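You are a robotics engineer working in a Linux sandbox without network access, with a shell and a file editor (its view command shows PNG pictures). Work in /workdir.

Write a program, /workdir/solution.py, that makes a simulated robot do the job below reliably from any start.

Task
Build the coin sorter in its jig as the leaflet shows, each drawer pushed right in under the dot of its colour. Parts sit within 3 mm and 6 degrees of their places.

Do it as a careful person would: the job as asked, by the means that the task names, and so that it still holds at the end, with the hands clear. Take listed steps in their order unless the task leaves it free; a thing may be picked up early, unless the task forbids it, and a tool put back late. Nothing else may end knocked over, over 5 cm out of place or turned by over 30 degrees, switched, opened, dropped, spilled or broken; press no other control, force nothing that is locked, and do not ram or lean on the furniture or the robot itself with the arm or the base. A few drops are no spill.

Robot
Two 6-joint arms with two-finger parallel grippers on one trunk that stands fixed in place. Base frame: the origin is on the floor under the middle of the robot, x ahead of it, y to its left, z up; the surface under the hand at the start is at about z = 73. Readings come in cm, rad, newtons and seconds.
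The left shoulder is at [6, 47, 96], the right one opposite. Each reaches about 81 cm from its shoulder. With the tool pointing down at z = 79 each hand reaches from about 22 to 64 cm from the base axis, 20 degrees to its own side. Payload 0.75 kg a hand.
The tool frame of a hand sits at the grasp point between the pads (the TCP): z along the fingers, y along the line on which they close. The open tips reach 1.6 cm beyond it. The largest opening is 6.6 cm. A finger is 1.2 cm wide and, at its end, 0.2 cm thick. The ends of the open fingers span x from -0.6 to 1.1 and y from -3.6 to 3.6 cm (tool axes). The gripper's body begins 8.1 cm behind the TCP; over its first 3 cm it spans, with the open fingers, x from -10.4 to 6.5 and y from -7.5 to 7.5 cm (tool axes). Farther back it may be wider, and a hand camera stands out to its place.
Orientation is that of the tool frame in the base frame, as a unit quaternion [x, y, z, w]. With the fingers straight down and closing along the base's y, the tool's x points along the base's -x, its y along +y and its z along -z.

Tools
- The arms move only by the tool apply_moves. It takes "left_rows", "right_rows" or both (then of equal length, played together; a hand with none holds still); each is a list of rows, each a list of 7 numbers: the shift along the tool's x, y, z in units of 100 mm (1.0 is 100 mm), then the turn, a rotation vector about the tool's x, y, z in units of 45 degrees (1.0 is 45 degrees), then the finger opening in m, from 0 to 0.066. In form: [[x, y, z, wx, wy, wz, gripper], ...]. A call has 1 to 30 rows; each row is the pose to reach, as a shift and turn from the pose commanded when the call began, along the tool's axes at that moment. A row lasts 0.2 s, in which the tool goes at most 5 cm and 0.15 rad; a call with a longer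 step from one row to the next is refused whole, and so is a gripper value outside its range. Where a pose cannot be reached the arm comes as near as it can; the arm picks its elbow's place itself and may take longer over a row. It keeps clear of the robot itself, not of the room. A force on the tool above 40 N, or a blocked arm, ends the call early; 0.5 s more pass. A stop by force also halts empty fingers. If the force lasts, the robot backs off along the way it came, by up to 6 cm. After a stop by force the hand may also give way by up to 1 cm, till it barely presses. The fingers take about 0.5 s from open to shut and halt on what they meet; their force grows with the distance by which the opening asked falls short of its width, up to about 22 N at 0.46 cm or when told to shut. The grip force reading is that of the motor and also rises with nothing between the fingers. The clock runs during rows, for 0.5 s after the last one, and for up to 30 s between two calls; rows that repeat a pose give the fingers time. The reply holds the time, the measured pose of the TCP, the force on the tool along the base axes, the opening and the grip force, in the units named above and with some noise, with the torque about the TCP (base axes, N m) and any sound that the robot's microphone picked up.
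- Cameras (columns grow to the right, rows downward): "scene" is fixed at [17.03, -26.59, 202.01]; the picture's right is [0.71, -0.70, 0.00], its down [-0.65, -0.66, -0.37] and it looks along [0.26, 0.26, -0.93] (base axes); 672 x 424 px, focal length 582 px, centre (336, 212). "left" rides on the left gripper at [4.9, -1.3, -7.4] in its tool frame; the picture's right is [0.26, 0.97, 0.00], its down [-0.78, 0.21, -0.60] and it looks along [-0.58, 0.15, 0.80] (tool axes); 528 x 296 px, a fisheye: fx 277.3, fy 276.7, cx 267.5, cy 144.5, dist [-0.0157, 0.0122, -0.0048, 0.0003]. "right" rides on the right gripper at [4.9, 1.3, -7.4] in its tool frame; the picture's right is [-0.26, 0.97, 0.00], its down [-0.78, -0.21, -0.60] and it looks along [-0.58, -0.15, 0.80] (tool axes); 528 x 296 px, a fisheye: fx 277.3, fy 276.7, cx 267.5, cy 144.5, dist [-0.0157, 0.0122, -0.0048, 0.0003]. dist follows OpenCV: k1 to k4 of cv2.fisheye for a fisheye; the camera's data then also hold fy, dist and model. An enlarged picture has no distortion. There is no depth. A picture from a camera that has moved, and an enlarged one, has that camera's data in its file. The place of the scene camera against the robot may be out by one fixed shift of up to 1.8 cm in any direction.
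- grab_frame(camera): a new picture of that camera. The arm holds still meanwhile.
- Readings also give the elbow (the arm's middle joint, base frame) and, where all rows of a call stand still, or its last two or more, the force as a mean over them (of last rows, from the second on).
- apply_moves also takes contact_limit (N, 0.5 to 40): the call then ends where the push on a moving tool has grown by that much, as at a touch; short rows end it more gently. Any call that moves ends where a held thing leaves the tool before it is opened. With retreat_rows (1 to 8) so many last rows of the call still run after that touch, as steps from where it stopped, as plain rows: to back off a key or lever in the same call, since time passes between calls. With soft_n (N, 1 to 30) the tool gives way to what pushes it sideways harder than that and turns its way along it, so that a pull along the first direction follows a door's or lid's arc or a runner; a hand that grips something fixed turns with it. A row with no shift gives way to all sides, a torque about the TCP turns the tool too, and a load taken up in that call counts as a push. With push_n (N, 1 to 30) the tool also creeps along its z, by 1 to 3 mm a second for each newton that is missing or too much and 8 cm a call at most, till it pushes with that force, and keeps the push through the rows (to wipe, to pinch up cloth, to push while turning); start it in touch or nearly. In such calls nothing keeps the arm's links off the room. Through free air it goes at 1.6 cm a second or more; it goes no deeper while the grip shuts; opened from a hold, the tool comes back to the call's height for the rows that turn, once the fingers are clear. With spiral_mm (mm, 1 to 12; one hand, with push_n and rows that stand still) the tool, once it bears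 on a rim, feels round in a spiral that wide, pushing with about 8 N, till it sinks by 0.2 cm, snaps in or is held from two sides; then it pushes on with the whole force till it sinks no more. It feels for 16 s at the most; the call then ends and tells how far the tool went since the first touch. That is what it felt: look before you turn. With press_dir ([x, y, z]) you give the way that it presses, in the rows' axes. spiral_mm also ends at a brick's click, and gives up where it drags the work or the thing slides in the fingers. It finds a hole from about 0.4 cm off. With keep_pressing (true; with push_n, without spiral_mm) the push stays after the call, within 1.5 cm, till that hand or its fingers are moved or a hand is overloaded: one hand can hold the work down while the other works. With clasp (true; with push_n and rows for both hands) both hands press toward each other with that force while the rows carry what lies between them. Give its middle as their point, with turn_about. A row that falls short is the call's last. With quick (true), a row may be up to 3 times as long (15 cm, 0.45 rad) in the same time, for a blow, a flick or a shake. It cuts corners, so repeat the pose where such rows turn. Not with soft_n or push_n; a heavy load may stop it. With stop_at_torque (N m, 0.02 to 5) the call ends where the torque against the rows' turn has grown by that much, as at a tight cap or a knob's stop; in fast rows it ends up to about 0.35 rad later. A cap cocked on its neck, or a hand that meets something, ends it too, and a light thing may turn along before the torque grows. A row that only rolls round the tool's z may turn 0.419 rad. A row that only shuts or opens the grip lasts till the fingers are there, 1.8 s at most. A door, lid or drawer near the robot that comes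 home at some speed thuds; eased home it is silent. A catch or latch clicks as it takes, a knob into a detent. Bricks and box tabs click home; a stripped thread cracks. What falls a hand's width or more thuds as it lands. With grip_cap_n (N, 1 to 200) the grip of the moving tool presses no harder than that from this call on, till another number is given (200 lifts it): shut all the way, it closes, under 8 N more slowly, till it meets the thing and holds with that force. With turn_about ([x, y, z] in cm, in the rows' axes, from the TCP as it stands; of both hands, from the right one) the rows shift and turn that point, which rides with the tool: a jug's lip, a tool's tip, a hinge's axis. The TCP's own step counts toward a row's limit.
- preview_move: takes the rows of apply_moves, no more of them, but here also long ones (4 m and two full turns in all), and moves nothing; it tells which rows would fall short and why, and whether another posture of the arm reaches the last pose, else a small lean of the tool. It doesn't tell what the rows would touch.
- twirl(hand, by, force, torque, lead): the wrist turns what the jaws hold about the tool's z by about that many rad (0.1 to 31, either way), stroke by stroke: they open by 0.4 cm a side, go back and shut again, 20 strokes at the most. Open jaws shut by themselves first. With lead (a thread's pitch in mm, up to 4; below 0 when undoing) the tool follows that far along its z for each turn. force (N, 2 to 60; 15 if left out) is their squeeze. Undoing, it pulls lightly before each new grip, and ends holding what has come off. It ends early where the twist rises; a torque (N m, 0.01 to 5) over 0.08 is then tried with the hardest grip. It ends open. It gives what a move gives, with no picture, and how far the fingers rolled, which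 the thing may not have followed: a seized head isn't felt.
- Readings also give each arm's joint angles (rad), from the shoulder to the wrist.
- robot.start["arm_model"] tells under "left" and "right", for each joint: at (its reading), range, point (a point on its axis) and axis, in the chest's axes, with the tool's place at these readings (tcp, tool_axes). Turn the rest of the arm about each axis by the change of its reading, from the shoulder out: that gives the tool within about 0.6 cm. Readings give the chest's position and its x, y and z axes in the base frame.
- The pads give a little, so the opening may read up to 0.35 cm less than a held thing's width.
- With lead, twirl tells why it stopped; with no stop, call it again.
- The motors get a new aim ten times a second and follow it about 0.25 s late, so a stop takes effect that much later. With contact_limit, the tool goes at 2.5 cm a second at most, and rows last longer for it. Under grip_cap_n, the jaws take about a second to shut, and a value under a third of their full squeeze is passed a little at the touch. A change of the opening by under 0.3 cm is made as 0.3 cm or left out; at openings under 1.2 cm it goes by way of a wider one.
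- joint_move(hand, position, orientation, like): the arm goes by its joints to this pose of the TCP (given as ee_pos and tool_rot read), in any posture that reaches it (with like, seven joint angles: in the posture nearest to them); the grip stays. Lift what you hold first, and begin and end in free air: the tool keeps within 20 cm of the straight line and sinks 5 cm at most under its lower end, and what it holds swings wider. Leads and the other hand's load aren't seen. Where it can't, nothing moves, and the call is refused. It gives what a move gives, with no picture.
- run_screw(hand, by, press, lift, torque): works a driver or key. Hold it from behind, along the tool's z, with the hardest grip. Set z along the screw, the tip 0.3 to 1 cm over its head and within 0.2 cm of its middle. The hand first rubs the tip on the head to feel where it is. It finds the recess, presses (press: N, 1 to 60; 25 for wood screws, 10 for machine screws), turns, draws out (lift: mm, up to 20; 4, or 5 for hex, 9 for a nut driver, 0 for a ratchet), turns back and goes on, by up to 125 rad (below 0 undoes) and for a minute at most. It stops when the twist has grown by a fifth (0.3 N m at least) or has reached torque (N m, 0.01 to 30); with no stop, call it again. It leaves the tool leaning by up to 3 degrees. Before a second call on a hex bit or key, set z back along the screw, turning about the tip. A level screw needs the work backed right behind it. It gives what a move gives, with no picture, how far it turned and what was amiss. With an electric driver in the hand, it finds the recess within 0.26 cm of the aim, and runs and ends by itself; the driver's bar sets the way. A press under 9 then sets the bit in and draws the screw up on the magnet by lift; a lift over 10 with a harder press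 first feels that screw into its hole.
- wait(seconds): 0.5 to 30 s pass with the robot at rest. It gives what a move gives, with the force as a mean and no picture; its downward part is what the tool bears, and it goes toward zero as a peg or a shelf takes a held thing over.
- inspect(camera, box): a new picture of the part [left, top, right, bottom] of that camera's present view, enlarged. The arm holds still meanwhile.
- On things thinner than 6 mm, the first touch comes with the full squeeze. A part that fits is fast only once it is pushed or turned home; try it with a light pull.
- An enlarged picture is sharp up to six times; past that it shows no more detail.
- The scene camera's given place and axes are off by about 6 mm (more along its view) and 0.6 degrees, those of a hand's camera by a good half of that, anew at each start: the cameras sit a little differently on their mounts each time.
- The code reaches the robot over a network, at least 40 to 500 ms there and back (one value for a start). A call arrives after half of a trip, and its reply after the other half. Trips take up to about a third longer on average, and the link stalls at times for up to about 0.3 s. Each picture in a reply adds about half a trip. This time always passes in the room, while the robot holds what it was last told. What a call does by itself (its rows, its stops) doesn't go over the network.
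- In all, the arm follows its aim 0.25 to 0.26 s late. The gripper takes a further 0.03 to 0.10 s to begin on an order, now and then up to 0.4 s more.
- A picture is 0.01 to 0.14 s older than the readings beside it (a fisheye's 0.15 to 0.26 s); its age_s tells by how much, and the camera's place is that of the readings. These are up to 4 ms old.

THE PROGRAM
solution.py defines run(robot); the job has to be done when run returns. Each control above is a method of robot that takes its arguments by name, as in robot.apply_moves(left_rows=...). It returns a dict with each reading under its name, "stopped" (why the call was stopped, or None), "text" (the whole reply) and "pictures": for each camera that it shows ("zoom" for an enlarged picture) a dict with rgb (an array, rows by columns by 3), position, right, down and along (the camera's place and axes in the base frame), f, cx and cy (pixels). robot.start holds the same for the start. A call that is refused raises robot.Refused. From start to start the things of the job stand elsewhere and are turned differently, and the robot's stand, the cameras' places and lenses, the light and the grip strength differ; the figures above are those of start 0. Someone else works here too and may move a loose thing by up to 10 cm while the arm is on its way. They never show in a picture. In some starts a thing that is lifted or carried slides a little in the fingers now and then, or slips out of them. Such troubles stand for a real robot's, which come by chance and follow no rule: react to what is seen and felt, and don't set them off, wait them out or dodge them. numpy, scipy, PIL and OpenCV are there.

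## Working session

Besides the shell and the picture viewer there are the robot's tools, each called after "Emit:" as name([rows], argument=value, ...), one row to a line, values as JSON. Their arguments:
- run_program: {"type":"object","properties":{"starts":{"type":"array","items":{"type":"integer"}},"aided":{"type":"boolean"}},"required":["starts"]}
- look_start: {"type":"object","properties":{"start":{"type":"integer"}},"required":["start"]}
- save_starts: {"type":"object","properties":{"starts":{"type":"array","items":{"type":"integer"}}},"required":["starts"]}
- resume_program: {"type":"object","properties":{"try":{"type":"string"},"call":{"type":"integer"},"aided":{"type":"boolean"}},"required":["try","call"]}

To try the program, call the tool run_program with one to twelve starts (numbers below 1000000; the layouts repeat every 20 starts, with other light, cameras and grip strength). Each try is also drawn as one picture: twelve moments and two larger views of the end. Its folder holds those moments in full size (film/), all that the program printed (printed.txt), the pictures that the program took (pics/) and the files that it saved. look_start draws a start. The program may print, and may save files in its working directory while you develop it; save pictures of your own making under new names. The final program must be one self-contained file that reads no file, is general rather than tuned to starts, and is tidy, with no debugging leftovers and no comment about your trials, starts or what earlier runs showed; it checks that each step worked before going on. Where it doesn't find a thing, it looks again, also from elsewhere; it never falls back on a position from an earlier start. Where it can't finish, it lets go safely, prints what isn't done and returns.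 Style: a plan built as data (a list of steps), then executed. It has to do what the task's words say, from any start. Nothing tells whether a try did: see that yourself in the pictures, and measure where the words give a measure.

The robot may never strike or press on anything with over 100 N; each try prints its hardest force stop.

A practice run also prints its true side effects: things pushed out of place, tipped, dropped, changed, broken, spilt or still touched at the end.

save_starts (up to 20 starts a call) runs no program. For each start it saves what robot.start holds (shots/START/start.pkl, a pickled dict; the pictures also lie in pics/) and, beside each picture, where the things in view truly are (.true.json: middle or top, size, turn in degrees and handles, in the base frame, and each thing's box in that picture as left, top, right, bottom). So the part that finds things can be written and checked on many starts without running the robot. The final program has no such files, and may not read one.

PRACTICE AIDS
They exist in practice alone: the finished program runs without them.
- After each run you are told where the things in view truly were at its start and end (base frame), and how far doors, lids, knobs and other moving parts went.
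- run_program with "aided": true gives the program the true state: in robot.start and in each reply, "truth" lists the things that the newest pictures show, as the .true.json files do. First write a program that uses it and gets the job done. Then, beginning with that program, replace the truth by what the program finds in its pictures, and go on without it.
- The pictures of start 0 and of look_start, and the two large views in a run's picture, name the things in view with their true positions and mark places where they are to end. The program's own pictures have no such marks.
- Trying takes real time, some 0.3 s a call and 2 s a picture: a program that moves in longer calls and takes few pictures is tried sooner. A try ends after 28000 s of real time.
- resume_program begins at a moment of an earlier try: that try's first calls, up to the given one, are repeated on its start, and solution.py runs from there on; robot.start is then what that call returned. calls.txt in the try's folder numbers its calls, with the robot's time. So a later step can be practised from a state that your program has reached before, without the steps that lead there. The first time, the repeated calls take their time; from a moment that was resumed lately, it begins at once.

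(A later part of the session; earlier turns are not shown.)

```bash
cd /workdir/dev; cat p5_steps.py; cat dbg.py
```

```text
# ---------------------------------------------------------------- handling

class Grasp:
    """A tool pose on a part, the opening to come with, the part's width there, and the squeeze that it bears."""

    def __init__(self, tool, opening, size, force=200):
        self.tool, self.opening, self.size, self.force = tool, opening, size, force


TIPS = Z * 1.5
WALL_GRASPS = [Grasp(turn @ hand((-2.4, 0, 5.6), 57), 2.4, 0.5) for turn in (np.eye(4), HALF_TURN)]
CHUTE_GRASPS = [Grasp(hand((0, 5, 5.8), 60, -90) @ pose(TIPS, X * skew * DEG) @ pose(-TIPS), WIDEST, 4.0, 25)
                for skew in (0, 5, -5, 7, -7, 9, -9)]
DRAWER_GRASPS = [Grasp(hand((-2.6, 0, 2.3), pitch), WIDEST, 5.1, 11) for pitch in (45, 50, 40, 35, 25)]


class Hands:
    """Getting about, taking, handing over and letting go."""

    def __init__(self, robot):
        self.world = World(robot)

    def other(self, arm):
        return next(other for other in self.world.arms if other is not arm)

    def side(self, arm):
        """1 for the arm on the side of the chute's high end, -1 for the other."""
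        return np.sign(arm.shoulder[1] - self.other(arm).shoulder[1])

    def travel(self, arm, goal, opening=None):
        """Goes to the goal by a short way that keeps well clear of things, and sets the opening there."""
        arm.residue, routes = np.zeros(6), [[goal]]
        for lift in (0, 3, 6, 10, 14, 18):
            level = max(arm.tool[2, 3], goal[2, 3]) + lift
            routes.append([raised(T, level - T[2, 3]) for T in (arm.tool, goal) if level > T[2, 3] + 0.5] + [goal])
        needed = min(0.5, self.world.room(arm, [arm.tool, goal]).min() - 0.2)
        best, least = None, math.inf
        for way in filter(None, map(arm.route, routes)):
            tools = np.array([arm.tool] + [arm.tool_at(joints) for joints in way])
            room = self.world.room(arm, tools[1:])
            cost = norm(np.diff(tools[:, :3, 3], axis=0), axis=1) @ (0.01 + (room.clip(0) + 0.1) ** -3)
            if room.min() >= needed and cost < least:
                best, least = way, cost
        if best is None:
            raise Trouble(f"the {arm.side} arm has no clear way")
        arm.follow(best)
        if norm(gap(goal, arm.tool)[:3]) > 3:
            raise Trouble(f"the {arm.side} arm fell short")
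        if opening not in (None, arm.opening):
            arm.grip(opening)

    def park(self, arm):
        home = arm.base @ pose(arm.chain.shoulder + (26, 0, 4)) @ hand((0, 0, 0), 15)
        if norm(gap(home, arm.tool)[:3]) > 6:
            self.travel(arm, home)

    def watch(self, arm, target):
        """Brings the free hand to where it sees the target from its own side."""
        options = [hand(target + carry(pose(turn=Z * yaw * DEG), (-away, 0, up)), 40, yaw)
                   for away, up in ((16, 11), (20, 13), (25, 15)) for yaw in -self.side(arm) * np.array([50, 35, 65])]
        for tool in options:
            if arm.spare(tool) > 1 and self.world.room(arm, [tool], WIDEST)[0] > 3:
                self.travel(arm, tool, WIDEST)
                return True
        return False

    def reach(self, arm, T, grasp):
        """How much reach the arm has to spare for this grasp of a part at T."""
        return min(arm.spare(tool) for tool in (T @ grasp.tool, backed(T @ grasp.tool, 6)))

    def choose(self, part, grasps, seats):
        """The arm and grasp for a part: the first that leaves enough to spare, if it can be also at a seat."""
        def worth(arm, grasp):
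            tools = [backed(part.T @ grasp.tool, back) for back in (0, 3, 6)]
            here = self.reach(arm, part.T, grasp)
            if here < 0.5:
                return -10
            room = self.world.room(arm, tools, grasp.opening, [part, self.other(arm)]).min()
            there = max(self.reach(arm, seat, grasp) for seat in seats)
            return -10 if room < 0.3 else min(here, 2) + min(room, 0.6) * 2 + np.clip(there, 0, 2)

        options = [(arm, grasp) for grasp in grasps for arm in self.world.arms]
        worths = [round(worth(*option), 1) for option in options]
        if max(worths) < 0:
            raise Trouble(f"the {part.name} lies where no hand can take it")
        return options[int(np.argmax(worths))]

    def take(self, part, grasps, seats):
        """Picks the part up, after a close look at it."""
        world = self.world
        if part.T is None:
            raise Trouble(f"the {part.name} is not to be seen")
        arm, grasp = self.choose(part, grasps, seats)
        self.park(self.other(arm))
        self.travel(arm, raised(backed(part.T @ grasp.tool, 6), 1), grasp.opening)
        view = world.look(arm, carry(part.T @ grasp.tool, (0, 0, 0)) * (1, 1, 0.3), 16, unsure=[part])
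        seen = world.weigh(part, [view], world.backdrops(part, [view]), (14, 7, 4))
        print("take", part.name, arm.side, grasps.index(grasp), view.fit, view.fit.grid, G(arm.residue)); show(world, view, "take")  #D
        if not seen:
            part.T = None
            raise Trouble(f"the {part.name} is no longer where it was")
        part.home = part.T
        self.close_on(arm, part, grasp)
        arm.move(raised(arm.tool, 3), pace=1)
        return arm

    def close_on(self, arm, part, grasp):
        goal = part.T @ grasp.tool
        arm.settle(backed(goal, 5), within=0.15)
        arm.move(goal, pace=1.2)
        arm.settle(goal, within=0.15)
        arm.grip(0, grasp.force)
        print("grip", arm.width, P(inv(goal) @ arm.tool))  #D
        if abs(arm.width - grasp.size) > 0.3:
            arm.grip(grasp.opening)
            arm.move(backed(arm.tool, 5), pace=1.5)
            raise Trouble(f"the fingers missed the {part.name}")
        arm.held, arm.hold, arm.held_width = part, inv(arm.tool) @ part.T, arm.width

    def see_held(self, arm, point, radius, helped=False):
        """Measures how the part sits in the hand, with the other hand's camera too if that is to help."""
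        world, part = self.world, arm.held
        target = carry(arm.tool @ arm.hold, point)
        views = [world.look(arm, target, radius)]
        if helped:
            views.append(world.look(self.other(arm), target, 14))
        before, backdrops = arm.hold, world.backdrops(part, views)
        fit = world.measure(part, views, 0.2, 2, backdrops=backdrops)
        print("held", [(v.fit, v.fit.grid) for v in views], G(arm.residue), fit, "slid", P(inv(before) @ arm.hold), "at", P(part.T))  #D
        if fit.share < 0.6:
            options = [(fit.count, arm.hold)]
            for pivot in np.arange(-40, 41, 8) * DEG:
                part.T = arm.tool @ pose(turn=Y * pivot) @ before
                wider = world.measure(part, views, 0.6, 6, (40, 20, 10, 5), backdrops)
                print("  wider", round(pivot / DEG), wider, "slid", P(inv(before) @ arm.hold))  #D
                options.append((wider.count / 1.15, arm.hold))
            arm.hold = max(options, key=lambda option: option[0])[1]
        for view in views: show(world, view, "held")  #D
        return arm.tool @ arm.hold

    def let_go(self, arm, opening, back=5):
        arm.move(arm.tool)
        self.world.bodies()
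        arm.held = None
        arm.grip(opening)
        arm.move(backed(arm.tool, back), pace=1.5)

    def hand_over(self, giver):
        """Passes a wall to the other hand, in the air before the plinth."""
        world, wall, taker = self.world, giver.held, self.other(giver)
        toward, middle = taker.shoulder - giver.shoulder, (taker.shoulder + giver.shoulder) / 2
        meet = pose((-11, middle[1] / 2, 7), Z * math.atan2(toward[1], toward[0]))
        self.travel(giver, meet @ inv(giver.hold))
        self.see_held(giver, (0, 0, 2), 14)
        grasp = Grasp(WALL_GRASPS[1].tool, 3.5, 0.5)
        self.travel(taker, backed(wall.T @ grasp.tool, 8), grasp.opening)
        world.look(taker, carry(wall.T, (0, 0, -2)), 25)
        taker.settle(backed(wall.T @ grasp.tool, 4), within=0.15)
        view = world.look(taker, carry(wall.T, (0, 0, 2)), 10)
        before = wall.T  #D
        fit = world.measure(wall, [view], 0.2, 1)
        print("taker", view.fit, view.fit.grid, G(taker.residue), fit, P(inv(before) @ wall.T)); show(world, view, "taker")  #D
        self.close_on(taker, wall, grasp)
        self.let_go(giver, 3.5, 8)
        self.face(taker)
        self.park(giver)
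        return taker

    def face(self, arm):
        """A wall is the same both ways round: counts it as held from its front."""
        if inv(arm.hold)[0, 2] < 0:
            arm.hold = arm.hold @ HALF_TURN


# ---------------------------------------------------------------- the steps

class Builder(Hands):
    def set_up(self):
        """Finds the mat, and learns each hand's place against it."""
        world = self.world
        world.locate(world.robot.grab_frame(camera="scene")["pictures"]["scene"])
        self.survey()

    def survey(self):
        """Looks over the mat with both hands, and finds the parts whose places are not known or no longer hold."""
        world, views = self.world, []
        for arm in world.arms:
            if arm.held:
                continue
            self.park(self.other(arm))
            fresh = not arm.looks
            for out in (8, 22):
                stations = (hand((-6.5, self.side(arm) * (out + more), 25), 25) for more in range(0, 30, 2))
                self.travel(arm, next(tool for tool in stations if arm.spare(tool) > 1.5), 2.0)
                views += filter(None, [world.overview(arm)])
            if fresh and arm.looks:
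                world.calibrate(arm)
        loose = [part for part in world.parts if part.seat is None and not world.holder(part)]
        for part in loose:
            if part.T is not None and not world.weigh(part, views, world.backdrops(part, views), (7, 4)):
                part.T = None
        for part in loose:
            if part.T is None:
                world.find(part, views)
                if part in world.walls and part.T is not None and part.home is None:
                    part.home = part.T
                    world.fixtures.append(Body("rack", RACK, part.T))
        print("SURVEY", [(p.name, None if p.T is None else P(p.T)) for p in loose])  #D
        for view in views: show(world, view, "overview")  #D

    def fit_wall(self, place):
        """Stands a wall in the slot at this place along the plinth."""
        world = self.world
        seat = world.plinth.T @ pose((0, place, DECK - TAB))
        arm = next((arm for arm in world.arms if arm.held), None)
        if not arm:
            loose = [wall for wall in world.walls if wall.seat is None and wall.T is not None]
            if not loose:
                raise Trouble("no wall is to be seen")
            arm = self.take(min(loose, key=lambda wall: norm(wall.T[:2, 3])), WALL_GRASPS, [seat, seat @ HALF_TURN])
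            self.face(arm)
        if min(arm.spare(raised(seat, up) @ inv(arm.hold)) for up in (0, 4)) < 2:
            arm = self.hand_over(arm)
        wall, helped = arm.held, False
        self.travel(arm, raised(seat, 3.5) @ inv(arm.hold))
        self.see_held(arm, (-1, 0, 1), 9)
        for attempt in range(4):
            self.slot_in(arm, seat, helped)
            off = inv(seat) @ self.see_held(arm, (-1, 0, 2), 7, helped)
            print("RESULT wall", arm.side, attempt, P(off))  #D
            if off[2, 3] < 0.55 and abs(off[1, 3]) < 0.15:
                break
            arm.move(raised(arm.tool, 1.5), pace=0.7)
            helped = helped or self.watch(self.other(arm), carry(seat, (0, 0, 5)))
        else:
            raise Trouble("the wall does not go into its slot")
        self.let_go(arm, 2.8)
        self.confirm(wall, seat, [world.look(arm, carry(seat, (0, 0, 3)), 10, unsure=[wall])])

    def slot_in(self, arm, seat, helped):
        """Leans the held wall, draws its low edge into the slot, and stands it up."""
        side, start, lean = self.side(arm), -0.35, 16

        def at(across, height, lean):
            return seat @ pose((0, side * across, height), -X * side * lean * DEG) @ inv(arm.hold)

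        def now():
            return (inv(seat) @ arm.tool @ arm.hold)[1:3, 3] * (side, 1)

        def push(across, down):
            return seat[:3, :3] @ (0, side * across, -down)

        def tell(tag): print("     ", tag, P(inv(seat) @ arm.tool @ arm.hold), arm.force)  #D
        arm.move(at(start, 2.2, lean), pace=1)
        self.see_held(arm, (-1, 0, 1), 8, helped)
        arm.settle(at(start, 1.6, lean), arm.hold[:3, 3])
        tell("hover")  #D
        arm.move(at(start, TAB, lean), push=push(0, 5), rows=3)
        tell("touch")  #D
        arm.move(at(0.1, TAB - 0.2, lean), push=push(5, 5), rows=8)
        tell("swept")  #D
        arm.move(at(*now(), lean / 2), push=push(1.5, 6), rows=4)
        tell("upright")  #D
        for _ in range(4):
            across, height = now()
            arm.move(at(across / 2, max(height - 0.3, 0), 0), push=push(0, 6), rows=3)
            tell("down")  #D
            if now()[1] > height - 0.1 or now()[1] < 0.1:
                break

    def confirm(self, part, seat, views):
        """Counts the part as built in if the views show it in its seat."""
        part.T = seat
        fit = self.world.measure(part, views, 0.2, 2)
        off = gap(part.T, seat)
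        print("CONFIRM", part.name, [v.fit for v in views], fit, G(off))  #D
        for view in views: show(self.world, view, "placed")  #D
        if fit.share < 0.4 or abs(off[:3]).max() > 0.45 or norm(off[3:]) > 4 * DEG:
            raise Trouble(f"the {part.name} does not sit in its place")
        part.T = part.seat = seat

    def fit_chute(self):
        """Lowers the chute into the walls' notches."""
        world, chute = self.world, self.world.chute
        seat = world.plinth.T @ pose(Z * (DECK - TAB + NOTCH_FLOOR - NOTCH_DEPTH))
        arm = world.holder(chute) or self.take(chute, CHUTE_GRASPS, [seat])
        helper = self.other(arm)
        arm.move(raised(arm.tool, 5), pace=1.5)
        self.see_held(arm, (0, 10, 1), 25)
        self.travel(arm, raised(seat, 8) @ inv(arm.hold))
        self.travel(helper, hand((-11, self.side(helper) * 4, 11), 60), WIDEST)
        self.see_held(arm, (0, 3, -2), 25, helped=True)
        arm.move(raised(seat, 4.2) @ inv(arm.hold), pace=1.2)
        for attempt in range(4):
            self.see_held(arm, (0, 3, -2), 25, helped=True)
            arm.settle(raised(seat, 3.1) @ inv(arm.hold), arm.hold[:3, 3])
            for height in (2.3, 1.6, 0.8, 0, 0):
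                arm.move(raised(seat, height) @ inv(arm.hold), push=(0, 0, -2), rows=3)
                print("      down", P(inv(seat) @ arm.tool @ arm.hold), arm.force)  #D
                if (inv(seat) @ arm.tool @ arm.hold)[2, 3] > height + 0.7:
                    break
            off = inv(seat) @ self.see_held(arm, (0, 3, -2), 25, helped=True)
            print("RESULT chute", attempt, P(off))  #D
            if carry(off, [(0, end, 0) for end in SLOTS])[:, 2].max() < 0.5:
                break
            arm.move(raised(arm.tool, 4 - off[2, 3]), pace=0.7)
        else:
            raise Trouble("the chute does not go into the notches")
        self.let_go(arm, WIDEST, 7)
        self.confirm(chute, seat, [world.look(each, carry(seat, (0, 3, -2)), 20, [chute]) for each in (arm, helper)])

    def fit_drawer(self, colour):
        """Starts a drawer into the bay under its dot, and pushes it home."""
        world, drawer = self.world, self.world.drawers[colour]
        bay = world.plinth.T @ pose((0, DOTS[colour][0], DECK))
        if drawer.T is None or world.holder(drawer) or norm(gap(bay @ pose(-X * 2), drawer.T)[:3] / (4, 1, 1)) > 1:
            arm = world.holder(drawer) or self.take(drawer, DRAWER_GRASPS, [bay @ pose(-X * 4)])
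            self.start_drawer(arm, bay)
        self.push_home(drawer, bay)

    def start_drawer(self, arm, bay):
        """Brings one rear corner into the bay, slides the other off the wall's edge, and straightens the drawer."""
        side, helped = -self.side(arm), False

        def at(ahead, across, height, yaw):
            rear = bay @ pose((ahead, side * across, height), Z * side * yaw * DEG)
            return rear @ pose(turn=Y * 3 * DEG) @ pose(-X * 4) @ inv(arm.hold)

        def ahead():
            return carry(inv(bay) @ arm.tool @ arm.hold, X * 4)[0]

        def push(ahead, across):
            return bay[:3, :3] @ (ahead, side * across, 0)

        def tell(tag): print("     ", tag, P(inv(bay) @ arm.tool @ arm.hold @ pose(X * 4)), arm.force)  #D
        self.travel(arm, at(-7.5, 0, 1.2, 8))
        for attempt in range(4):
            self.see_held(arm, (0, 0, 2), 20, helped)
            arm.settle(at(-5.3, 0.3, 0.6, 8), carry(arm.hold, X * 4))
            tell("hover")  #D
            arm.move(at(-4.1, 0.3, 0.5, 8), push=push(2, 0), rows=3)
            tell("touch")  #D
            arm.move(at(-3.8, -0.1, 0.5, 8), push=push(2, -2), rows=6)
            tell("swept")  #D
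            arm.move(at(-3.0, 0, 0.3, 2), push=push(1, 0), rows=5)
            tell("turned")  #D
            if ahead() > -3.5:
                arm.move(at(-2.5, 0, 0.1, 0), rows=3)
                tell("lowered")  #D
                arm.move(at(-1.4, 0, 0.05, 0), push=push(2, 0), rows=3)
                tell("under")  #D
            if ahead() > -1.8:
                arm.move(at(0, 0, 0.05, 0), push=push(2, 0), rows=3)
                tell("in")  #D
                self.see_held(arm, (0, 0, 2), 20)
            print("RESULT drawer", attempt, ahead())  #D
            if ahead() > -0.6:
                return self.let_go(arm, WIDEST, 6)
            arm.move(at(-6.5, 0, 0.6, 0), pace=1)
            helped = helped or self.watch(self.other(arm), carry(bay, (-9, 0, 2)))
        raise Trouble(f"the {arm.held.name} does not go into its bay")

    def push_home(self, drawer, bay):
        """Pushes a drawer in till it meets the rail, with a finger on each side of the knob."""
        world, seat = self.world, bay @ pose(X * (RAIL - 4))

        def tips(ahead, height):
            return bay @ hand((ahead, 0, height), 48) @ pose(-TIPS)

        def front():
            view = world.look(arm, carry(drawer.T, (-4, 0, 2)), 12, unsure=[drawer])
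            fit = world.measure(drawer, [view], (0.4, 0.1, 0.2), 2)
            print("front", view.fit, fit, P(inv(bay) @ drawer.T)); show(world, view, "front")  #D
            return carry(inv(bay) @ drawer.T, -X * 4), fit

        arm = min(world.arms, key=lambda arm: (-min(arm.spare(tips(RAIL - 8, 1)), 1.5), norm(arm.tool[:2, 3])))
        self.park(self.other(arm))
        drawer.T = bay @ pose(X * (inv(bay) @ drawer.T)[0, 3])
        self.travel(arm, tips((inv(bay) @ drawer.T)[0, 3] - 8, 4.5), 2.8)
        ahead = front()[0][0]
        for force in (2, 3, 4):
            self.travel(arm, tips(ahead - 3, 2.5))
            arm.settle(tips(ahead - 1.8, 1.6), TIPS)
            arm.move(tips(RAIL - 8.8, 1.4), pace=0.6)
            for _ in range(2):
                arm.move(tips(RAIL - 8, 0.9), push=bay[:3, :3] @ (force, 0, -1), rows=4)
                print("      push", carry(inv(bay) @ arm.tool, TIPS), arm.force)  #D
            arm.move(tips(RAIL - 10.5, 1.6), pace=0.6)
            self.travel(arm, bay @ hand((-8, 0, 6), 18))
            drawer.T = seat
            (ahead, _, height), fit = front()
            if fit.share > 0.4 and ahead > RAIL - 8.2 and height < 0.2:
                drawer.T = drawer.seat = seat
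                return
        raise Trouble(f"the {drawer.name} does not go home")

    def finish(self):
        for arm in self.world.arms:
            self.park(arm)

    def recover(self):
        """Lifts the hands clear after a trouble, and looks at everything anew."""
        for arm in self.world.arms:
            if not arm.held:
                arm.grip(max(arm.opening, 2.0))
            if arm.tool[2, 3] < 18:
                arm.move(raised(backed(arm.tool, 2), 2), pace=1)
        if not any(arm.held for arm in self.world.arms):
            self.survey()


PLAN = [
    ("find the kit", Builder.set_up, ()),
    *[(f"stand wall {count} in its slot", Builder.fit_wall, (place,)) for count, place in enumerate(sorted(SLOTS), 1)],
    ("set the chute into the notches", Builder.fit_chute, ()),
    ("push in the red drawer", Builder.fit_drawer, (RED,)),
    ("push in the yellow drawer", Builder.fit_drawer, (YELLOW,)),
    ("push in the white drawer", Builder.fit_drawer, (WHITE,)),
    ("clear the hands", Builder.finish, ()),
]


def run(robot):
    builder = Builder(robot)
    for done, (name, action, arguments) in enumerate(PLAN):
        print("STEP", name)  #D
        for attempt in range(4):
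            try:
                if attempt:
                    builder.recover()
                action(builder, *arguments)
                break
            except (Trouble, robot.Refused) as trouble:
                print(f"{name}: {trouble}")
        else:
            print("Not done: " + "; ".join(step[0] for step in PLAN[done:]))
            return
    print("The coin sorter is built.")


# ======== DEV ========
import pickle, time, traceback, builtins, os
np.set_printoptions(suppress=True, linewidth=200, precision=2, legacy='1.25')
LOG, OUT, SPY = [], [], []
def print(*a):
    line = ' '.join(str(x) for x in a)
    OUT.append(f"{SPY[0].n if SPY else 0:3d} {line}")
    if os.environ.get('REPLAY'): builtins.print(OUT[-1])
    elif line.startswith(('Not done', 'The coin', '!!', 'Traceback')) or any(line.startswith(s[0]+':') for s in PLAN): builtins.print(OUT[-1][:900 if line.startswith('Trace') else 170])
def P(T): return f"{T[:3,3]} {turn_of(T)/DEG}"
def G(g): return f"{g[:3]} {g[3:]/DEG}"
def overlay(view, bodies, reach=3):
    im = np.clip(view.rgb*np.float32(view.gains)*1.25, 0, 255).astype(np.uint8); maps = view.render(bodies)
    ms = [view.edges(bodies, k, maps).search(reach) for k, b in enumerate(bodies)]
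    for m in ms:
        ok = ((m.fit*(abs(m.offset) < 1.5)).max(1, initial=0) > .15)
        for (u, v), o in zip(m.uv, ok): cv2.circle(im, (int((u-.5)*8), int((v-.5)*8)), 7, (0, 255, 0) if o else (255, 0, 255), -1, cv2.LINE_AA, 3)
    return im
COUNT = [0]
def show(w, view, tag, extra=()):
    COUNT[0] += 1
    im = overlay(view, w.bodies()+list(extra))
    cv2.putText(im, f"{COUNT[0]} {tag}", (4, 16), 0, .55, (255, 255, 0), 1)
    cv2.imwrite(f"v{COUNT[0]:03d}.jpg", im[..., ::-1], [cv2.IMWRITE_JPEG_QUALITY, 90])
    OUT[-1] += f" [v{COUNT[0]}]"
class Spy:
    def __init__(s, robot): s.r = robot; s.start = robot.start; s.Refused = robot.Refused; s.n = 0; SPY.append(s)
    def __getattr__(s, name):
        def call(**kw):
            o = getattr(s.r, name)(**kw); s.n += 1
            LOG.append((name, kw, dict(o, pictures=o.get('pictures') if name in ('inspect', 'grab_frame') else {})))
            if o.get('stopped') or any(k in o['text'] for k in ('reach', 'sound', 'click', 'thud', 'short')):
                print('!!', name, o.get('stopped'), '|', ' / '.join(l for l in o['text'].split('\n') if not l.startswith(('left_', 'right_', 'chest', 'time')))[:400])
            for side in ('left', 'right'):
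                rows = kw.get(side + '_rows')
                if rows and rows[-1][6] == 0 and o[side + '_gripper_force'] < 4: print('!! DIP', side, o[side + '_gripper_force'], o[side + '_width'])
            return o
        return call
_run = run
def run(robot):
    spy = Spy(robot)
    try: (experiment if 'experiment' in globals() else _run)(spy)
    except Exception: print(traceback.format_exc()[:11]+traceback.format_exc()[-800:])
    if not os.environ.get('REPLAY'):
        open('debug.txt', 'w').write('\n'.join(OUT)+'\n')
        pickle.dump((robot.start, LOG), open('log.pkl', 'wb'))
```

```bash
cd /workdir; ls runs | tail -40; ls /tmp/*.py; ls runs/020_start8 | head -30; cat shots/0/*.true.json 2>/dev/null | head -5; ls shots/0 shots/0/pics
```

```text
002_start1
002_start7
003_start0
004_start0
005_start0
006_start0
007_start0
008_start0
009_start0
010_start0
011_start0
012_start0
013_start0
014_start1
014_start10
014_start12
014_start15
014_start3
014_start5
015_start15
015_start2
016_start15
017_start15
017_start3
017_start4
017_start6
017_start8
017_start9
018_start15
019_start15
020_start11
020_start13
020_start14
020_start16
020_start17
020_start18
020_start19
020_start3
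020_start35
020_start8
/tmp/c.py
/tmp/g.py
/tmp/slid.py
/tmp/w.py
calls.txt
debug.txt
film
film.png
log.pkl
pics
printed.txt
solution.py
v001.jpg
v002.jpg
v003.jpg
v004.jpg
v005.jpg
v006.jpg
v007.jpg
v008.jpg
v009.jpg
v010.jpg
v011.jpg
v012.jpg
v013.jpg
v014.jpg
v015.jpg
v016.jpg
v017.jpg
v018.jpg
v019.jpg
v020.jpg
v021.jpg
v022.jpg
shots/0:
pics
start.pkl

shots/0/pics:
000_left.json
000_left.png
000_left.true.json
000_right.json
000_right.png
000_right.true.json
000_scene.json
000_scene.png
000_scene.true.json
```

View /workdir/start0/pics/000_scene.png

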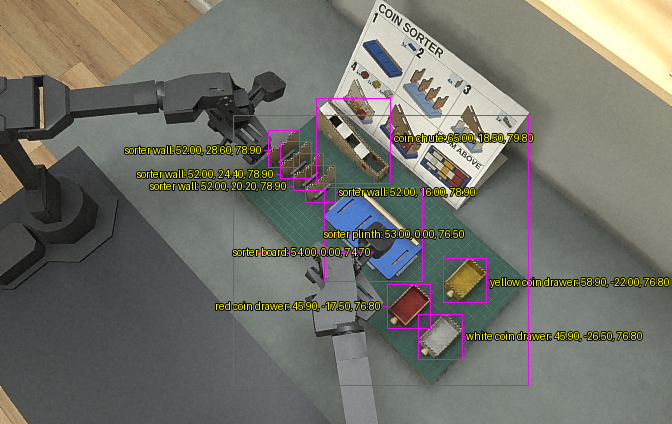

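```bash
cd /workdir; cut -c1-230 runs/020_start13/debug.txt | grep -v "^ *[0-9]* *    \(wall\|chute\|red\|yellow\|white\)" | head -150
```

```text
  0 STEP find the kit
  5 overview left 582 points, 79% 390 points, 100% [0.91 0.93 1.01] 206.9
  7 overview left 463 points, 76% 305 points, 98% [0.93 0.96 1.06] 209.5
  8 calibrate left 94 points, 63% [0.19 0.07 0.11] [v1]
 12 overview right 543 points, 75% 315 points, 100% [1.06 1.1  1.15] 205.2
 14 overview right 501 points, 84% 173 points, 93% [0.98 1.01 1.05] 208.5
 15 calibrate right 107 points, 72% [ 0.3  -0.15  0.18] [v2]
 15 SURVEY [('chute', '[11.04 18.53  0.  ] [ 0.12 -0.07  0.11]'), ('red drawer', '[ -7.52 -17.48   0.02] [-0.36  0.01 -0.06]'), ('yellow drawer', '[  5.46 -22.     0.02] [-0.06 -0.07  0.2 ]'), ('white drawer', '[ -7.5  -26.53   0.
 15 STEP stand wall 1 in its slot
 19 take wall left 0 646 points, 83% 240 points, 87% [ 0.01 -0.05 -0.03] [0.19 0.01 0.22] [v7]
 22 grip 0.39 [ 0.01 -0.04 -0.01] [0.42 0.16 0.67]
 26 held [(649 points, 79%, 138 points, 96%)] [0.2  0.16 0.03] [-0.34  0.19 -0.18] 56 points, 81% slid [ 0.1  -0.05 -0.05] [-0.03  0.25 -0.56] at [-10.3    0.4    7.16] [  0.11  -0.74 -91.24] [v8]
 31 taker 753 points, 92% 189 points, 81% [ 0.13 -0.19 -0.02] [0.21 0.1  0.5 ] 75 points, 85% [-0.22 -0.18 -0.32] [-0.09 -0.26 -0.55] [v9]
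 36 grip 0.39 [-0.07  0.02  0.11] [-0.18 -0.25 -0.53]
 43 held [(720 points, 85%, 141 points, 88%)] [-0.02  0.3   0.07] [ 0.01 -0.24 -0.16] 67 points, 75% slid [ 0.1  -0.09 -0.23] [-0.26 -0.49  0.33] at [-0.73 -8.16  4.17] [ 0.15 -0.57  0.26] [v10]
 45 held [(741 points, 87%, 127 points, 89%)] [-0.02  0.21  0.06] [-0.03 -0.24 -0.18] 79 points, 95% slid [-0.1   0.   -0.02] [ 0.07  0.46 -0.01] at [-1.5  -8.33  2.2 ] [15.52  0.89  0.17] [v11]
 48       hover [-0.01  0.39  1.51] [16.19 -0.06 -0.11] [ 0.1 -1.6  2.2]
 49       touch [-0.11  0.28  1.07] [15.98  0.26 -0.23] [-2.5 -3.6 11.4]
 50       swept [-0.03 -0.2   0.86] [16.3  -0.18 -0.6 ] [2.5 5.3 7.1]
 51       upright [-0.01 -0.2   0.8 ] [ 8.23 -0.04 -0.12] [-0.5 -3.   8.3]
 52       down [-0.05 -0.17  0.  ] [-0.05  0.44  0.18] [ 0.4 -2.1  6.1]
 53 held [(549 points, 82%, 99 points, 76%)] [0.02 0.21 0.05] [-0.07  0.03 -0.41] 56 points, 78% slid [0.01 0.06 0.03] [ 1.13 -0.07 -0.24] at [-1.03 -8.73  0.75] [ 1.04  0.64 -0.33] [v12]
 53 RESULT wall right 0 [-0.03 -0.03  0.05] [ 1.04  0.64 -0.33]
 57 CONFIRM wall [675 points, 83%] 89 points, 88% [ 0.22 -0.03  0.02] [0.11 0.26 0.12] [v13]
 57 STEP stand wall 2 in its slot
 61 take wall left 0 639 points, 85% 240 points, 87% [-0.07 -0.08 -0.03] [ 0.03 -0.05 -0.01] [v14]
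 65 grip 0.39 [-0.2  -0.04 -0.06] [ 0.07  0.12 -0.02]
 68 held [(617 points, 86%, 18 points, 51%)] [ 0.05 -0.04  0.05] [ 0.05 -0.13 -0.01] 68 points, 80% slid [ 0.17  0.04 -0.01] [-0.06  0.08 -0.29] at [-0.9  -2.94  4.15] [ 0.3  -0.08 -0.57] [v15]
 70 held [(462 points, 75%, 0 points, 0%)] [-0.02 -0.04  0.01] [ 0.03 -0.1  -0.03] 65 points, 84% slid [-0.1  -0.    0.07] [-0.09  0.48  0.14] at [-1.28 -3.    1.89] [-15.06   1.05  -0.14] [v16]
 75       hover [-0.07 -0.31  1.55] [-15.84  -0.2   -0.16] [ 0.1 -2.4  0.9]
 76       touch [-0.07 -0.19  1.07] [-15.65   0.34   0.2 ] [-6.2  9.8 11.9]
 77       swept [-0.05  0.17  0.87] [-16.08   0.67   0.47] [ 3.3 -8.1  1.9]
 78       upright [-0.02  0.17  0.57] [-8.21  0.3   0.1 ] [-1.4  4.9  8.9]
 79       down [-0.02  0.18 -0.  ] [ 0.28  0.29 -0.16] [-2.   5.3  9.8]
 80 held [(419 points, 81%, 0 points, 0%)] [-0.01 -0.09  0.06] [ 0.08 -0.05  0.07] 54 points, 77% slid [-0.01 -0.07 -0.06] [-0.46 -0.42  0.17] at [-1.02 -2.86  0.71] [-0.13 -0.1   0.1 ] [v17]
 80 RESULT wall left 0 [-0.02  0.04  0.01] [-0.13 -0.1   0.1 ]
 84 CONFIRM wall [656 points, 90%] 72 points, 88% [ 0.27  0.05 -0.  ] [-0.14  0.39 -0.09] [v18]
 84 STEP stand wall 3 in its slot
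 87 take wall left 1 614 points, 86% 238 points, 85% [-0.04 -0.01 -0.05] [-0.01 -0.   -0.04] [v19]
 90 grip 0.39 [0.01 0.05 0.12] [ 0.3  -0.05  0.16]
 93 held [(656 points, 87%, 42 points, 61%)] [ 0.04 -0.08  0.01] [0.12 0.02 0.19] 58 points, 70% slid [-0.07  0.13  0.07] [-0.06 -0.17 -0.37] at [-0.97  3.3   4.11] [ 0.74 -0.33  0.2 ] [v20]
 95 held [(556 points, 85%, 29 points, 56%)] [-0.02 -0.05 -0.05] [0.03 0.   0.21] 62 points, 79% slid [ 0.01 -0.    0.08] [ 0.06  0.04 -0.22] at [-1.16  2.54  2.53] [-15.78  -0.13  -0.29] [v21]
 97       hover [-0.01 -0.41  1.54] [-16.14   0.12  -0.11] [-5.5  6.3  3.9]
 98       touch [-0.03 -0.26  1.1 ] [-16.06  -0.07  -0.07] [-4.2  4.8 11.6]
 99       swept [0.11 0.03 0.99] [-16.35  -0.52   0.16] [ 0.7 -7.5 11.7]
100       upright [0.07 0.15 0.71] [-8.41  0.2   0.07] [-0.8  2.6  6.8]
101       down [0.07 0.15 0.01] [-0.23  0.07 -0.27] [-1.8  5.1  6.9]
102 held [(441 points, 77%, 4 points, 21%)] [-0.02 -0.02  0.03] [0.02 0.01 0.13] 49 points, 67% slid [-0.05 -0.15 -0.07] [-1.17  0.27  0.23] at [-0.99  2.91  0.72] [-1.4   0.34 -0.11] [v22]
102 RESULT wall left 0 [0.01 0.01 0.02] [-1.4   0.34 -0.11]
106 CONFIRM wall [715 points, 85%] 64 points, 80% [0.3  0.02 0.01] [ 0.    0.3  -0.06] [v23]
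106 STEP stand wall 4 in its slot
109 take wall left 1 475 points, 78% 189 points, 80% [-0.01  0.04 -0.06] [-0.09  0.09  0.  ] [v24]
116 grip 0.39 [ 0.01  0.01 -0.03] [-0.02  0.39 -0.03]
119 held [(693 points, 83%, 113 points, 77%)] [ 0.   -0.04  0.02] [0.13 0.06 0.16] 47 points, 66% slid [-0.    0.07  0.1 ] [-0.06  0.46  0.11] at [-1.11  9.04  3.97] [0.8  0.48 0.5 ] [v25]
121 held [(556 points, 86%, 87 points, 70%)] [-0.01 -0.05 -0.02] [0.07 0.14 0.2 ] 55 points, 74% slid [-0.11  0.01 -0.13] [-0.    1.29 -0.38] at [-1.2   8.15  2.6 ] [-16.32   1.4   -0.85] [v26]
124       hover [ 0.05 -0.35  1.51] [-16.28   0.04  -0.04] [ 4.6 -7.1 -4.5]
125       touch [-0.01 -0.19  1.12] [-15.87  -0.07  -0.09] [-2.   3.5  9.3]
126       swept [0.13 0.01 1.03] [-16.35  -0.37  -0.25] [ 1.1 -6.1 10.8]
127       upright [0.05 0.14 0.84] [-8.2  -0.04  0.05] [0.6 1.2 7.5]
128       down [0.05 0.14 0.1 ] [ 0.07 -0.08 -0.24] [1.3 1.6 4.7]
129       down [0.08 0.05 0.05] [ 0.28 -0.34 -0.39] [-3.4  4.4 10.9]
130 held [(578 points, 85%, 54 points, 60%)] [-0.   -0.    0.03] [0.1  0.05 0.14] 45 points, 70% slid [-0.06 -0.07 -0.08] [-0.48  0.65  0.26] at [-0.96  8.73  0.73] [-0.16  0.22 -0.18] [v27]
130 RESULT wall left 0 [0.04 0.03 0.03] [-0.16  0.22 -0.18]
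134 CONFIRM wall [761 points, 86%] 61 points, 84% [0.3  0.02 0.02] [ 0.02  0.5  -0.16] [v28]
134 STEP set the chute into the notches
138 take chute left 2 380 points, 82% 172 points, 88% [ 0.2   0.12 -0.08] [-0.39  0.17 -0.14] [v29]
138 set the chute into the notches: the chute is no longer where it was
144 overview left 807 points, 82% 412 points, 100% [0.91 0.93 1.01] 212.0
146 overview left 660 points, 72% 308 points, 100% [0.9  0.92 1.  ] 211.7
150 overview right 661 points, 78% 330 points, 100% [0.99 1.02 1.07] 206.3
152 overview right 508 points, 81% 179 points, 92% [0.97 1.   1.04] 208.5
152 SURVEY [('chute', '[12.22 18.53 -0.  ] [0.24 0.07 6.2 ]'), ('red drawer', '[ -7.51 -17.51   0.02] [-0.61  0.16  0.01]'), ('yellow drawer', '[  5.43 -22.02   0.03] [-0.17 -0.13  0.38]'), ('white drawer', '[ -7.5  -26.55   0.04]
156 take chute left 2 357 points, 83% 187 points, 91% [ 0.13  0.07 -0.07] [-0.37  0.1  -0.16] [v34]
161 grip 3.94 [0.03 0.2  0.03] [-0.12  0.05  0.16]
164 held [(458 points, 78%, 152 points, 90%)] [ 0.11  0.07 -0.1 ] [-0.29  0.22 -0.13] 114 points, 52% slid [ 0.31 -0.16 -0.17] [-0.84 -0.47 -0.55] at [12.91 16.99  7.06] [-0.02 -0.09  3.36]
164   wider -40 57 points, 20% slid [ 0.42 -2.72  2.09] [-32.04  -4.41   1.02]
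164   wider -32 63 points, 32% slid [ 0.41 -2.44  1.8 ] [-26.81  -1.01  -0.02]
164   wider -24 101 points, 47% slid [ 0.29 -0.13  0.82] [-5.66 -0.43 -0.61]
164   wider -16 109 points, 50% slid [ 0.3  -0.35  0.12] [-3.19 -0.43 -0.52]
164   wider -8 103 points, 49% slid [ 0.34 -0.34  0.09] [-3.   -0.46 -0.33]
164   wider 0 110 points, 51% slid [ 0.3  -0.35  0.11] [-3.12 -0.43 -0.52]
164   wider 8 110 points, 50% slid [ 0.31 -0.35  0.1 ] [-3.08 -0.43 -0.51]
164   wider 16 99 points, 48% slid [ 0.49  0.28 -0.94] [ 4.84 -0.47  0.6 ]
164   wider 24 97 points, 46% slid [ 0.49  0.3  -0.95] [ 4.99 -0.43  0.64]
164   wider 32 32 points, 15% slid [-0.19  3.93 -2.47] [29.98  4.19  2.68]
164   wider 40 45 points, 17% slid [-0.08  5.61 -3.25] [45.15  0.82 -2.17] [v35]
169 held [(302 points, 68%, 118 points, 90%), (587 points, 83%, 10 points, 16%)] [ 0.1   0.09 -0.01] [-0.06  0.32 -0.27] 279 points, 77% slid [-0.2   0.1   0.44] [0.39 0.62 0.25] at [-0.95  0.36 14.7 ] [0.25 0.32 0.08] [v36] [v37]
172 held [(337 points, 77%, 109 points, 88%), (719 points, 85%, 69 points, 59%)] [ 0.06  0.06 -0.01] [-0.03  0.3  -0.25] 329 points, 75% slid [ 0.13 -0.01 -0.19] [-0.12 -0.27  0.02] at [-0.82 -0.19 10.46] [-0.1  -0.7  -0.03] [v38]
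176       down [-0.18  0.08  1.79] [ 0.17  0.32 -0.02] [ 2.7 -0.3  2.4]
177       down [-0.29  0.13  0.81] [ 0.46  0.58 -0.07] [-6.3  4.3  2.1]
178       down [-0.2   0.15  0.11] [ 0.16  0.59 -0.18] [-5.8  4.2  2.9]
179       down [-0.08 -0.06 -0.02] [-0.29  0.41 -0.09] [-8.   4.2  6.8]
180       down [-0.08 -0.07 -0.01] [-0.17  0.31 -0.12] [ 8.6 -3.8  1. ]
182 held [(238 points, 82%, 95 points, 89%), (536 points, 83%, 104 points, 70%)] [ 0.05  0.06 -0.01] [-0.21  0.23 -0.36] 190 points, 77% slid [-0.06  0.06  0.04] [0.44 0.64 0.41] at [-1.15 -0.01  6.03] [0.05 0.91 0.14] [v40] [v41]
182 RESULT chute 0 [-0.15 -0.01  0.03] [0.05 0.91 0.14]
187 CONFIRM chute [459 points, 82%, 716 points, 84%] 199 points, 93% [-0.06  0.02  0.03] [0.08 0.43 0.15] [v42] [v43]
187 STEP push in the red drawer
190 take red drawer right 0 533 points, 66% 205 points, 92% [-0.01 -0.02  0.02] [-0.09 -0.11 -0.09] [v44]
193 grip 4.99 [0.03 0.05 0.08] [-0.35  0.27  0.01]
196 held [(427 points, 69%, 161 points, 64%)] [ 0.06 -0.07  0.08] [-0.06 -0.02 -0.06] 233 points, 87% slid [ 0.12  0.03 -0.05] [0.65 0.11 1.1 ] at [-12.06  -6.56   3.57] [0.28 2.59 8.49] [v45]
201       hover [-5.33  0.22  0.49] [-0.43  3.26  7.8 ] [ 2.   3.1 -3.5]
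202       touch [-3.87  0.24  0.72] [-0.25  2.49  8.27] [-4.2 -5.8  3.2]
203       swept [-3.75 -0.17  0.38] [-0.7   2.75  8.45] [-0.8  2.7  0.9]
204       turned [-2.94  0.02  0.4 ] [0.06 3.15 2.15] [-3.6 -7.7  2. ]
205       lowered [-2.47  0.03  0.21] [0.14 2.76 0.45] [-3.8 -7.4  2.9]
206       under [-1.24 -0.07  0.13] [-0.01  2.91 -0.12] [-4.  -6.7  2.4]
207       in [ 0.18 -0.01  0.15] [ 0.07  2.75 -0.33] [-5.2 -6.5  2.4]
208 held [(385 points, 74%, 192 points, 81%)] [0.01 0.08 0.08] [-0.07 -0.01  0.04] 207 points, 81% slid [0.05 0.02 0.02] [-0.11 -0.38  0.19] at [-4.81 -5.59  2.18] [-0.04  2.37 -0.02] [v46]
208 RESULT drawer 0 0.18387076654551127
214 front 528 points, 74% 168 points, 80% [-3.89  0.13 -0.  ] [-0.07  0.09 -0.9 ] [v47]
219       push [-4.29  0.53  0.91] [-15.   -6.3   6.3]
220       push [-4.28  0.67  0.94] [-15.5  -8.2   6.9]
223 front 421 points, 79% 80 points, 59% [ 0.16 -0.07  0.28] [-0.14 -0.79 -0.82] [v48]
227       push [-4.29  0.65  0.98] [-13.8  -7.9   5.8]
228       push [-4.29  0.69  0.98] [-11.4  -4.4   7.9]
231 front 430 points, 80% 76 points, 58% [ 0.31 -0.08  0.13] [-0.74 -0.47 -0.61] [v49]
231 STEP push in the yellow drawer
234 take yellow drawer right 2 352 points, 84% 250 points, 83% [-0.07  0.01 -0.  ] [-0.08  0.18  0.07] [v50]
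238 grip 4.99 [0.06 0.24 0.08] [-0.29 -0.02  0.1 ]
241 held [(395 points, 85%, 168 points, 66%)] [ 0.03 -0.06  0.03] [-0.1   0.15  0.01] 216 points, 90% slid [0.02 0.05 0.  ] [ 0.02  1.28 -0.81] at [-12.2   -0.65   3.65] [-0.97  3.62  7.13] [v51]
243       hover [-5.21  0.32  0.47] [0.15 2.89 8.07] [ 4.6  7.  -2. ]
244       touch [-4.03  0.36  0.72] [-0.18  2.83  7.94] [-4.5 -8.5  2.4]
245       swept [-3.7  -0.32  0.43] [-0.71  2.83  7.74] [ 3.1  7.5 -2.6]
246       turned [-3.03 -0.    0.43] [0.16 2.87 2.15] [-5.1 -9.9  2.3]
247       lowered [-2.7  -0.07  0.12] [-0.12  3.18 -0.06] [-5.2 -9.5  2.4]
248       under [-1.31 -0.02  0.29] [-0.13  2.67 -0.06] [-5.1 -8.8  3.5]
249       in [0.14 0.03 0.21] [0.18 2.63 0.05] [-7.  -9.4  2.5]
250 held [(365 points, 70%, 227 points, 87%)] [0.02 0.02 0.02] [-0.1   0.05 -0.04] 201 points, 86% slid [-0.03  0.05  0.01] [ 0.37 -0.39 -0.11] at [-4.88  0.16  2.2 ] [ 0.53  2.14 -0.12] [v52]
250 RESULT drawer 0 0.11595605106313744
256 front 536 points, 83% 175 points, 82% [-4.    0.13  0.03] [ 0.32  0.13 -0.38] [v53]
261       push [-4.29  0.76  0.99] [-13.6  -9.    6. ]
262       push [-4.3   0.76  0.99] [-2.2  7.5  1.3]
265 front 499 points, 79% 91 points, 65% [0.3  0.03 0.19] [-0.69 -1.16 -1.07] [v54]
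265 STEP push in the white drawer
268 take white drawer right 1 207 points, 76% 161 points, 79% [-0.06  0.02 -0.1 ] [-0.04 -0.17  0.09] [v55]
271 grip 4.99 [ 0.02 -0.1   0.11] [0.19 0.1  0.17]
274 held [(347 points, 78%, 115 points, 45%)] [-0.01 -0.06 -0.01] [-0.02  0.01 -0.21] 176 points, 82% slid [ 0.03 -0.25 -0.23] [-0.18  2.67 -0.45] at [-12.38   4.76   2.8 ] [-1.38  5.37  7.27] [v56]
276       hover [-5.35  0.28  0.4 ] [-0.26  3.15  8.12] [-0.2 -2.3 -2.3]
277       touch [-3.84  0.12  0.72] [-0.17  3.09  7.65] [-3.5 -9.2  3. ]
278       swept [-3.74 -0.27  0.3 ] [-0.73  2.96  8.03] [ 2.9  9.3 -3.3]
279       turned [-2.95 -0.08  0.37] [-0.02  3.18  1.91] [ -4.4 -12.    2.6]
280       lowered [-2.57 -0.04  0.2 ] [ 0.03  3.11 -0.26] [ -5.5 -12.8   3.9]
281       under [-1.25 -0.    0.13] [-0.08  2.66 -0.06] [ -6.6 -11.8   3.4]
282       in [ 0.2  -0.06  0.14] [0.11 2.61 0.02] [ -7.2 -13.3   3.7]
283 held [(487 points, 82%, 175 points, 78%)] [-0.03  0.05 -0.06] [-0.02 -0.05 -0.06] 179 points, 84% slid [ 0.   -0.02  0.05] [-0.3  -0.84  0.13] at [-4.82  5.86  2.11] [-0.2   1.72  0.31] [v57]
283 RESULT drawer 0 0.1775824791674614
291 front 763 points, 83% 107 points, 61% [-3.79 -0.02  0.01] [-0.26  0.21 -1.23] [v58]
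295       push [-3.94 -0.33  0.76] [-10.4   6.3   6. ]
296       push [-3.97 -0.38  0.78] [-1.9 -4.  -0.8]
299 front 638 points, 80% 82 points, 65% [0.32 0.04 0.03] [0.24 0.33 0.07] [v59]
```

```bash
cd /workdir; cat /tmp/c.py /tmp/w.py /tmp/slid.py /tmp/g.py; cat dev/replay.py; cat runs/020_start13/printed.txt | tail -30
```

```text
import pickle,sys,glob,numpy as np
np.set_printoptions(suppress=True,precision=2,linewidth=200)
run,side,a,b=sys.argv[1],sys.argv[2],int(sys.argv[3]),int(sys.argv[4])
start,log=pickle.load(open(glob.glob(f'/workdir/runs/{run}*/log.pkl')[0],'rb'))
for k,(n,kw,o) in enumerate(log,1):
    if a<=k<=b:
        rows=kw.get(side+'_rows')
        print(k,n,len(rows) if rows else '', np.array(rows[-1]) if rows else '', 't',o.get('time'),'pos',o.get(side+'_ee_pos'),'w',o.get(side+'_width'),'F',o.get(side+'_wrist_force'),'q',o.get(side+'_joint angles'))
        if len(sys.argv)>5 and rows: print(np.array(rows)); print(o['text'][:1500])
import sys,re,glob
for f in sorted(glob.glob(f'/workdir/runs/{sys.argv[1]}*/debug.txt')):
    L=[l.rstrip() for l in open(f)]
    for i,l in enumerate(L):
        m=re.search(r'RESULT wall (\w+) (\d) \[([^]]*)\]',l)
        if m and (float(m[3].split()[2])>.55 or abs(float(m[3].split()[1]))>=.15):
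            j=max(k for k in range(i) if 'hover' in L[k])
            print('==',f.split('/')[-2],m[1],m[2])
            for x in L[j-1:i+1]:
                if 'wider' in x or 'upright' in x: continue
                x=re.sub(r'held \[.*\)\] \[[^]]*\] \[[^]]*\]','held',x); print(re.sub(r' +',' ',x)[:150])
import sys,re,glob,numpy as np
for f in sorted(glob.glob(f'/workdir/runs/{sys.argv[1]}*/debug.txt')):
    step=''
    for l in open(f):
        if 'STEP' in l: step=l.split('STEP')[1].strip()[:22]
        m=re.search(r'held .* (\d+) points, (\d+)% slid \[([^]]*)\] \[([^]]*)\]',l)
        if m:
            a,b=np.fromstring(m[3],sep=' '),np.fromstring(m[4],sep=' ')
            if abs(a).max()>.55 or abs(b).max()>3 or int(m[2])<50: print(f.split('/')[-2],l[:4],step,m[1],m[2]+'%',a,b,l[l.rfind('[v'):].strip())
        if 'RESULT' in l and re.search(r'RESULT (wall \w+|chute|drawer) [1-9]',l) or 'DIP' in l or 'POOR' in l: print(f.split('/')[-2],step,l.strip()[:100])
import pickle,sys,glob
for run in sys.argv[1:]:
    start,log=pickle.load(open(glob.glob(f'/workdir/runs/{run}*/log.pkl')[0],'rb'))
    last={}
    for k,(n,kw,o) in enumerate(log,1):
        for s in ('left','right'):
            w,f=o.get(s+'_width'),o.get(s+'_gripper_force')
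            if w is None: continue
            if f>1.5 and (s not in last or abs(last[s][0]-w)>.02 or abs(last[s][1]-f)>1.5):
                print(run,k,s,w,f)
            last[s]=(w,f)
"""python3 replay.py RUN: runs solution.py against the logged replies (in /tmp/replay)"""
import sys, os, pickle, glob
sys.path.insert(0,'/workdir')
os.environ['REPLAY']='1'
import solution
class Replay:
    replay=1
    class Refused(Exception): pass
    def __init__(s, run): s.start, s.log = pickle.load(open(glob.glob(f'/workdir/runs/{run}*/log.pkl')[0],'rb')); s.k=0
    def __getattr__(s, name):
        def call(**kw):
            if s.k>=len(s.log) or s.log[s.k][0]!=name: print('REPLAY ENDS at',s.k); raise SystemExit
            s.k+=1; return s.log[s.k-1][2]
        return call
if __name__=='__main__':
    os.makedirs('/tmp/replay',exist_ok=True); os.chdir('/tmp/replay')
    solution.run(Replay(sys.argv[1]))
138 set the chute into the notches: the chute is no longer where it was
300 The coin sorter is built.
```

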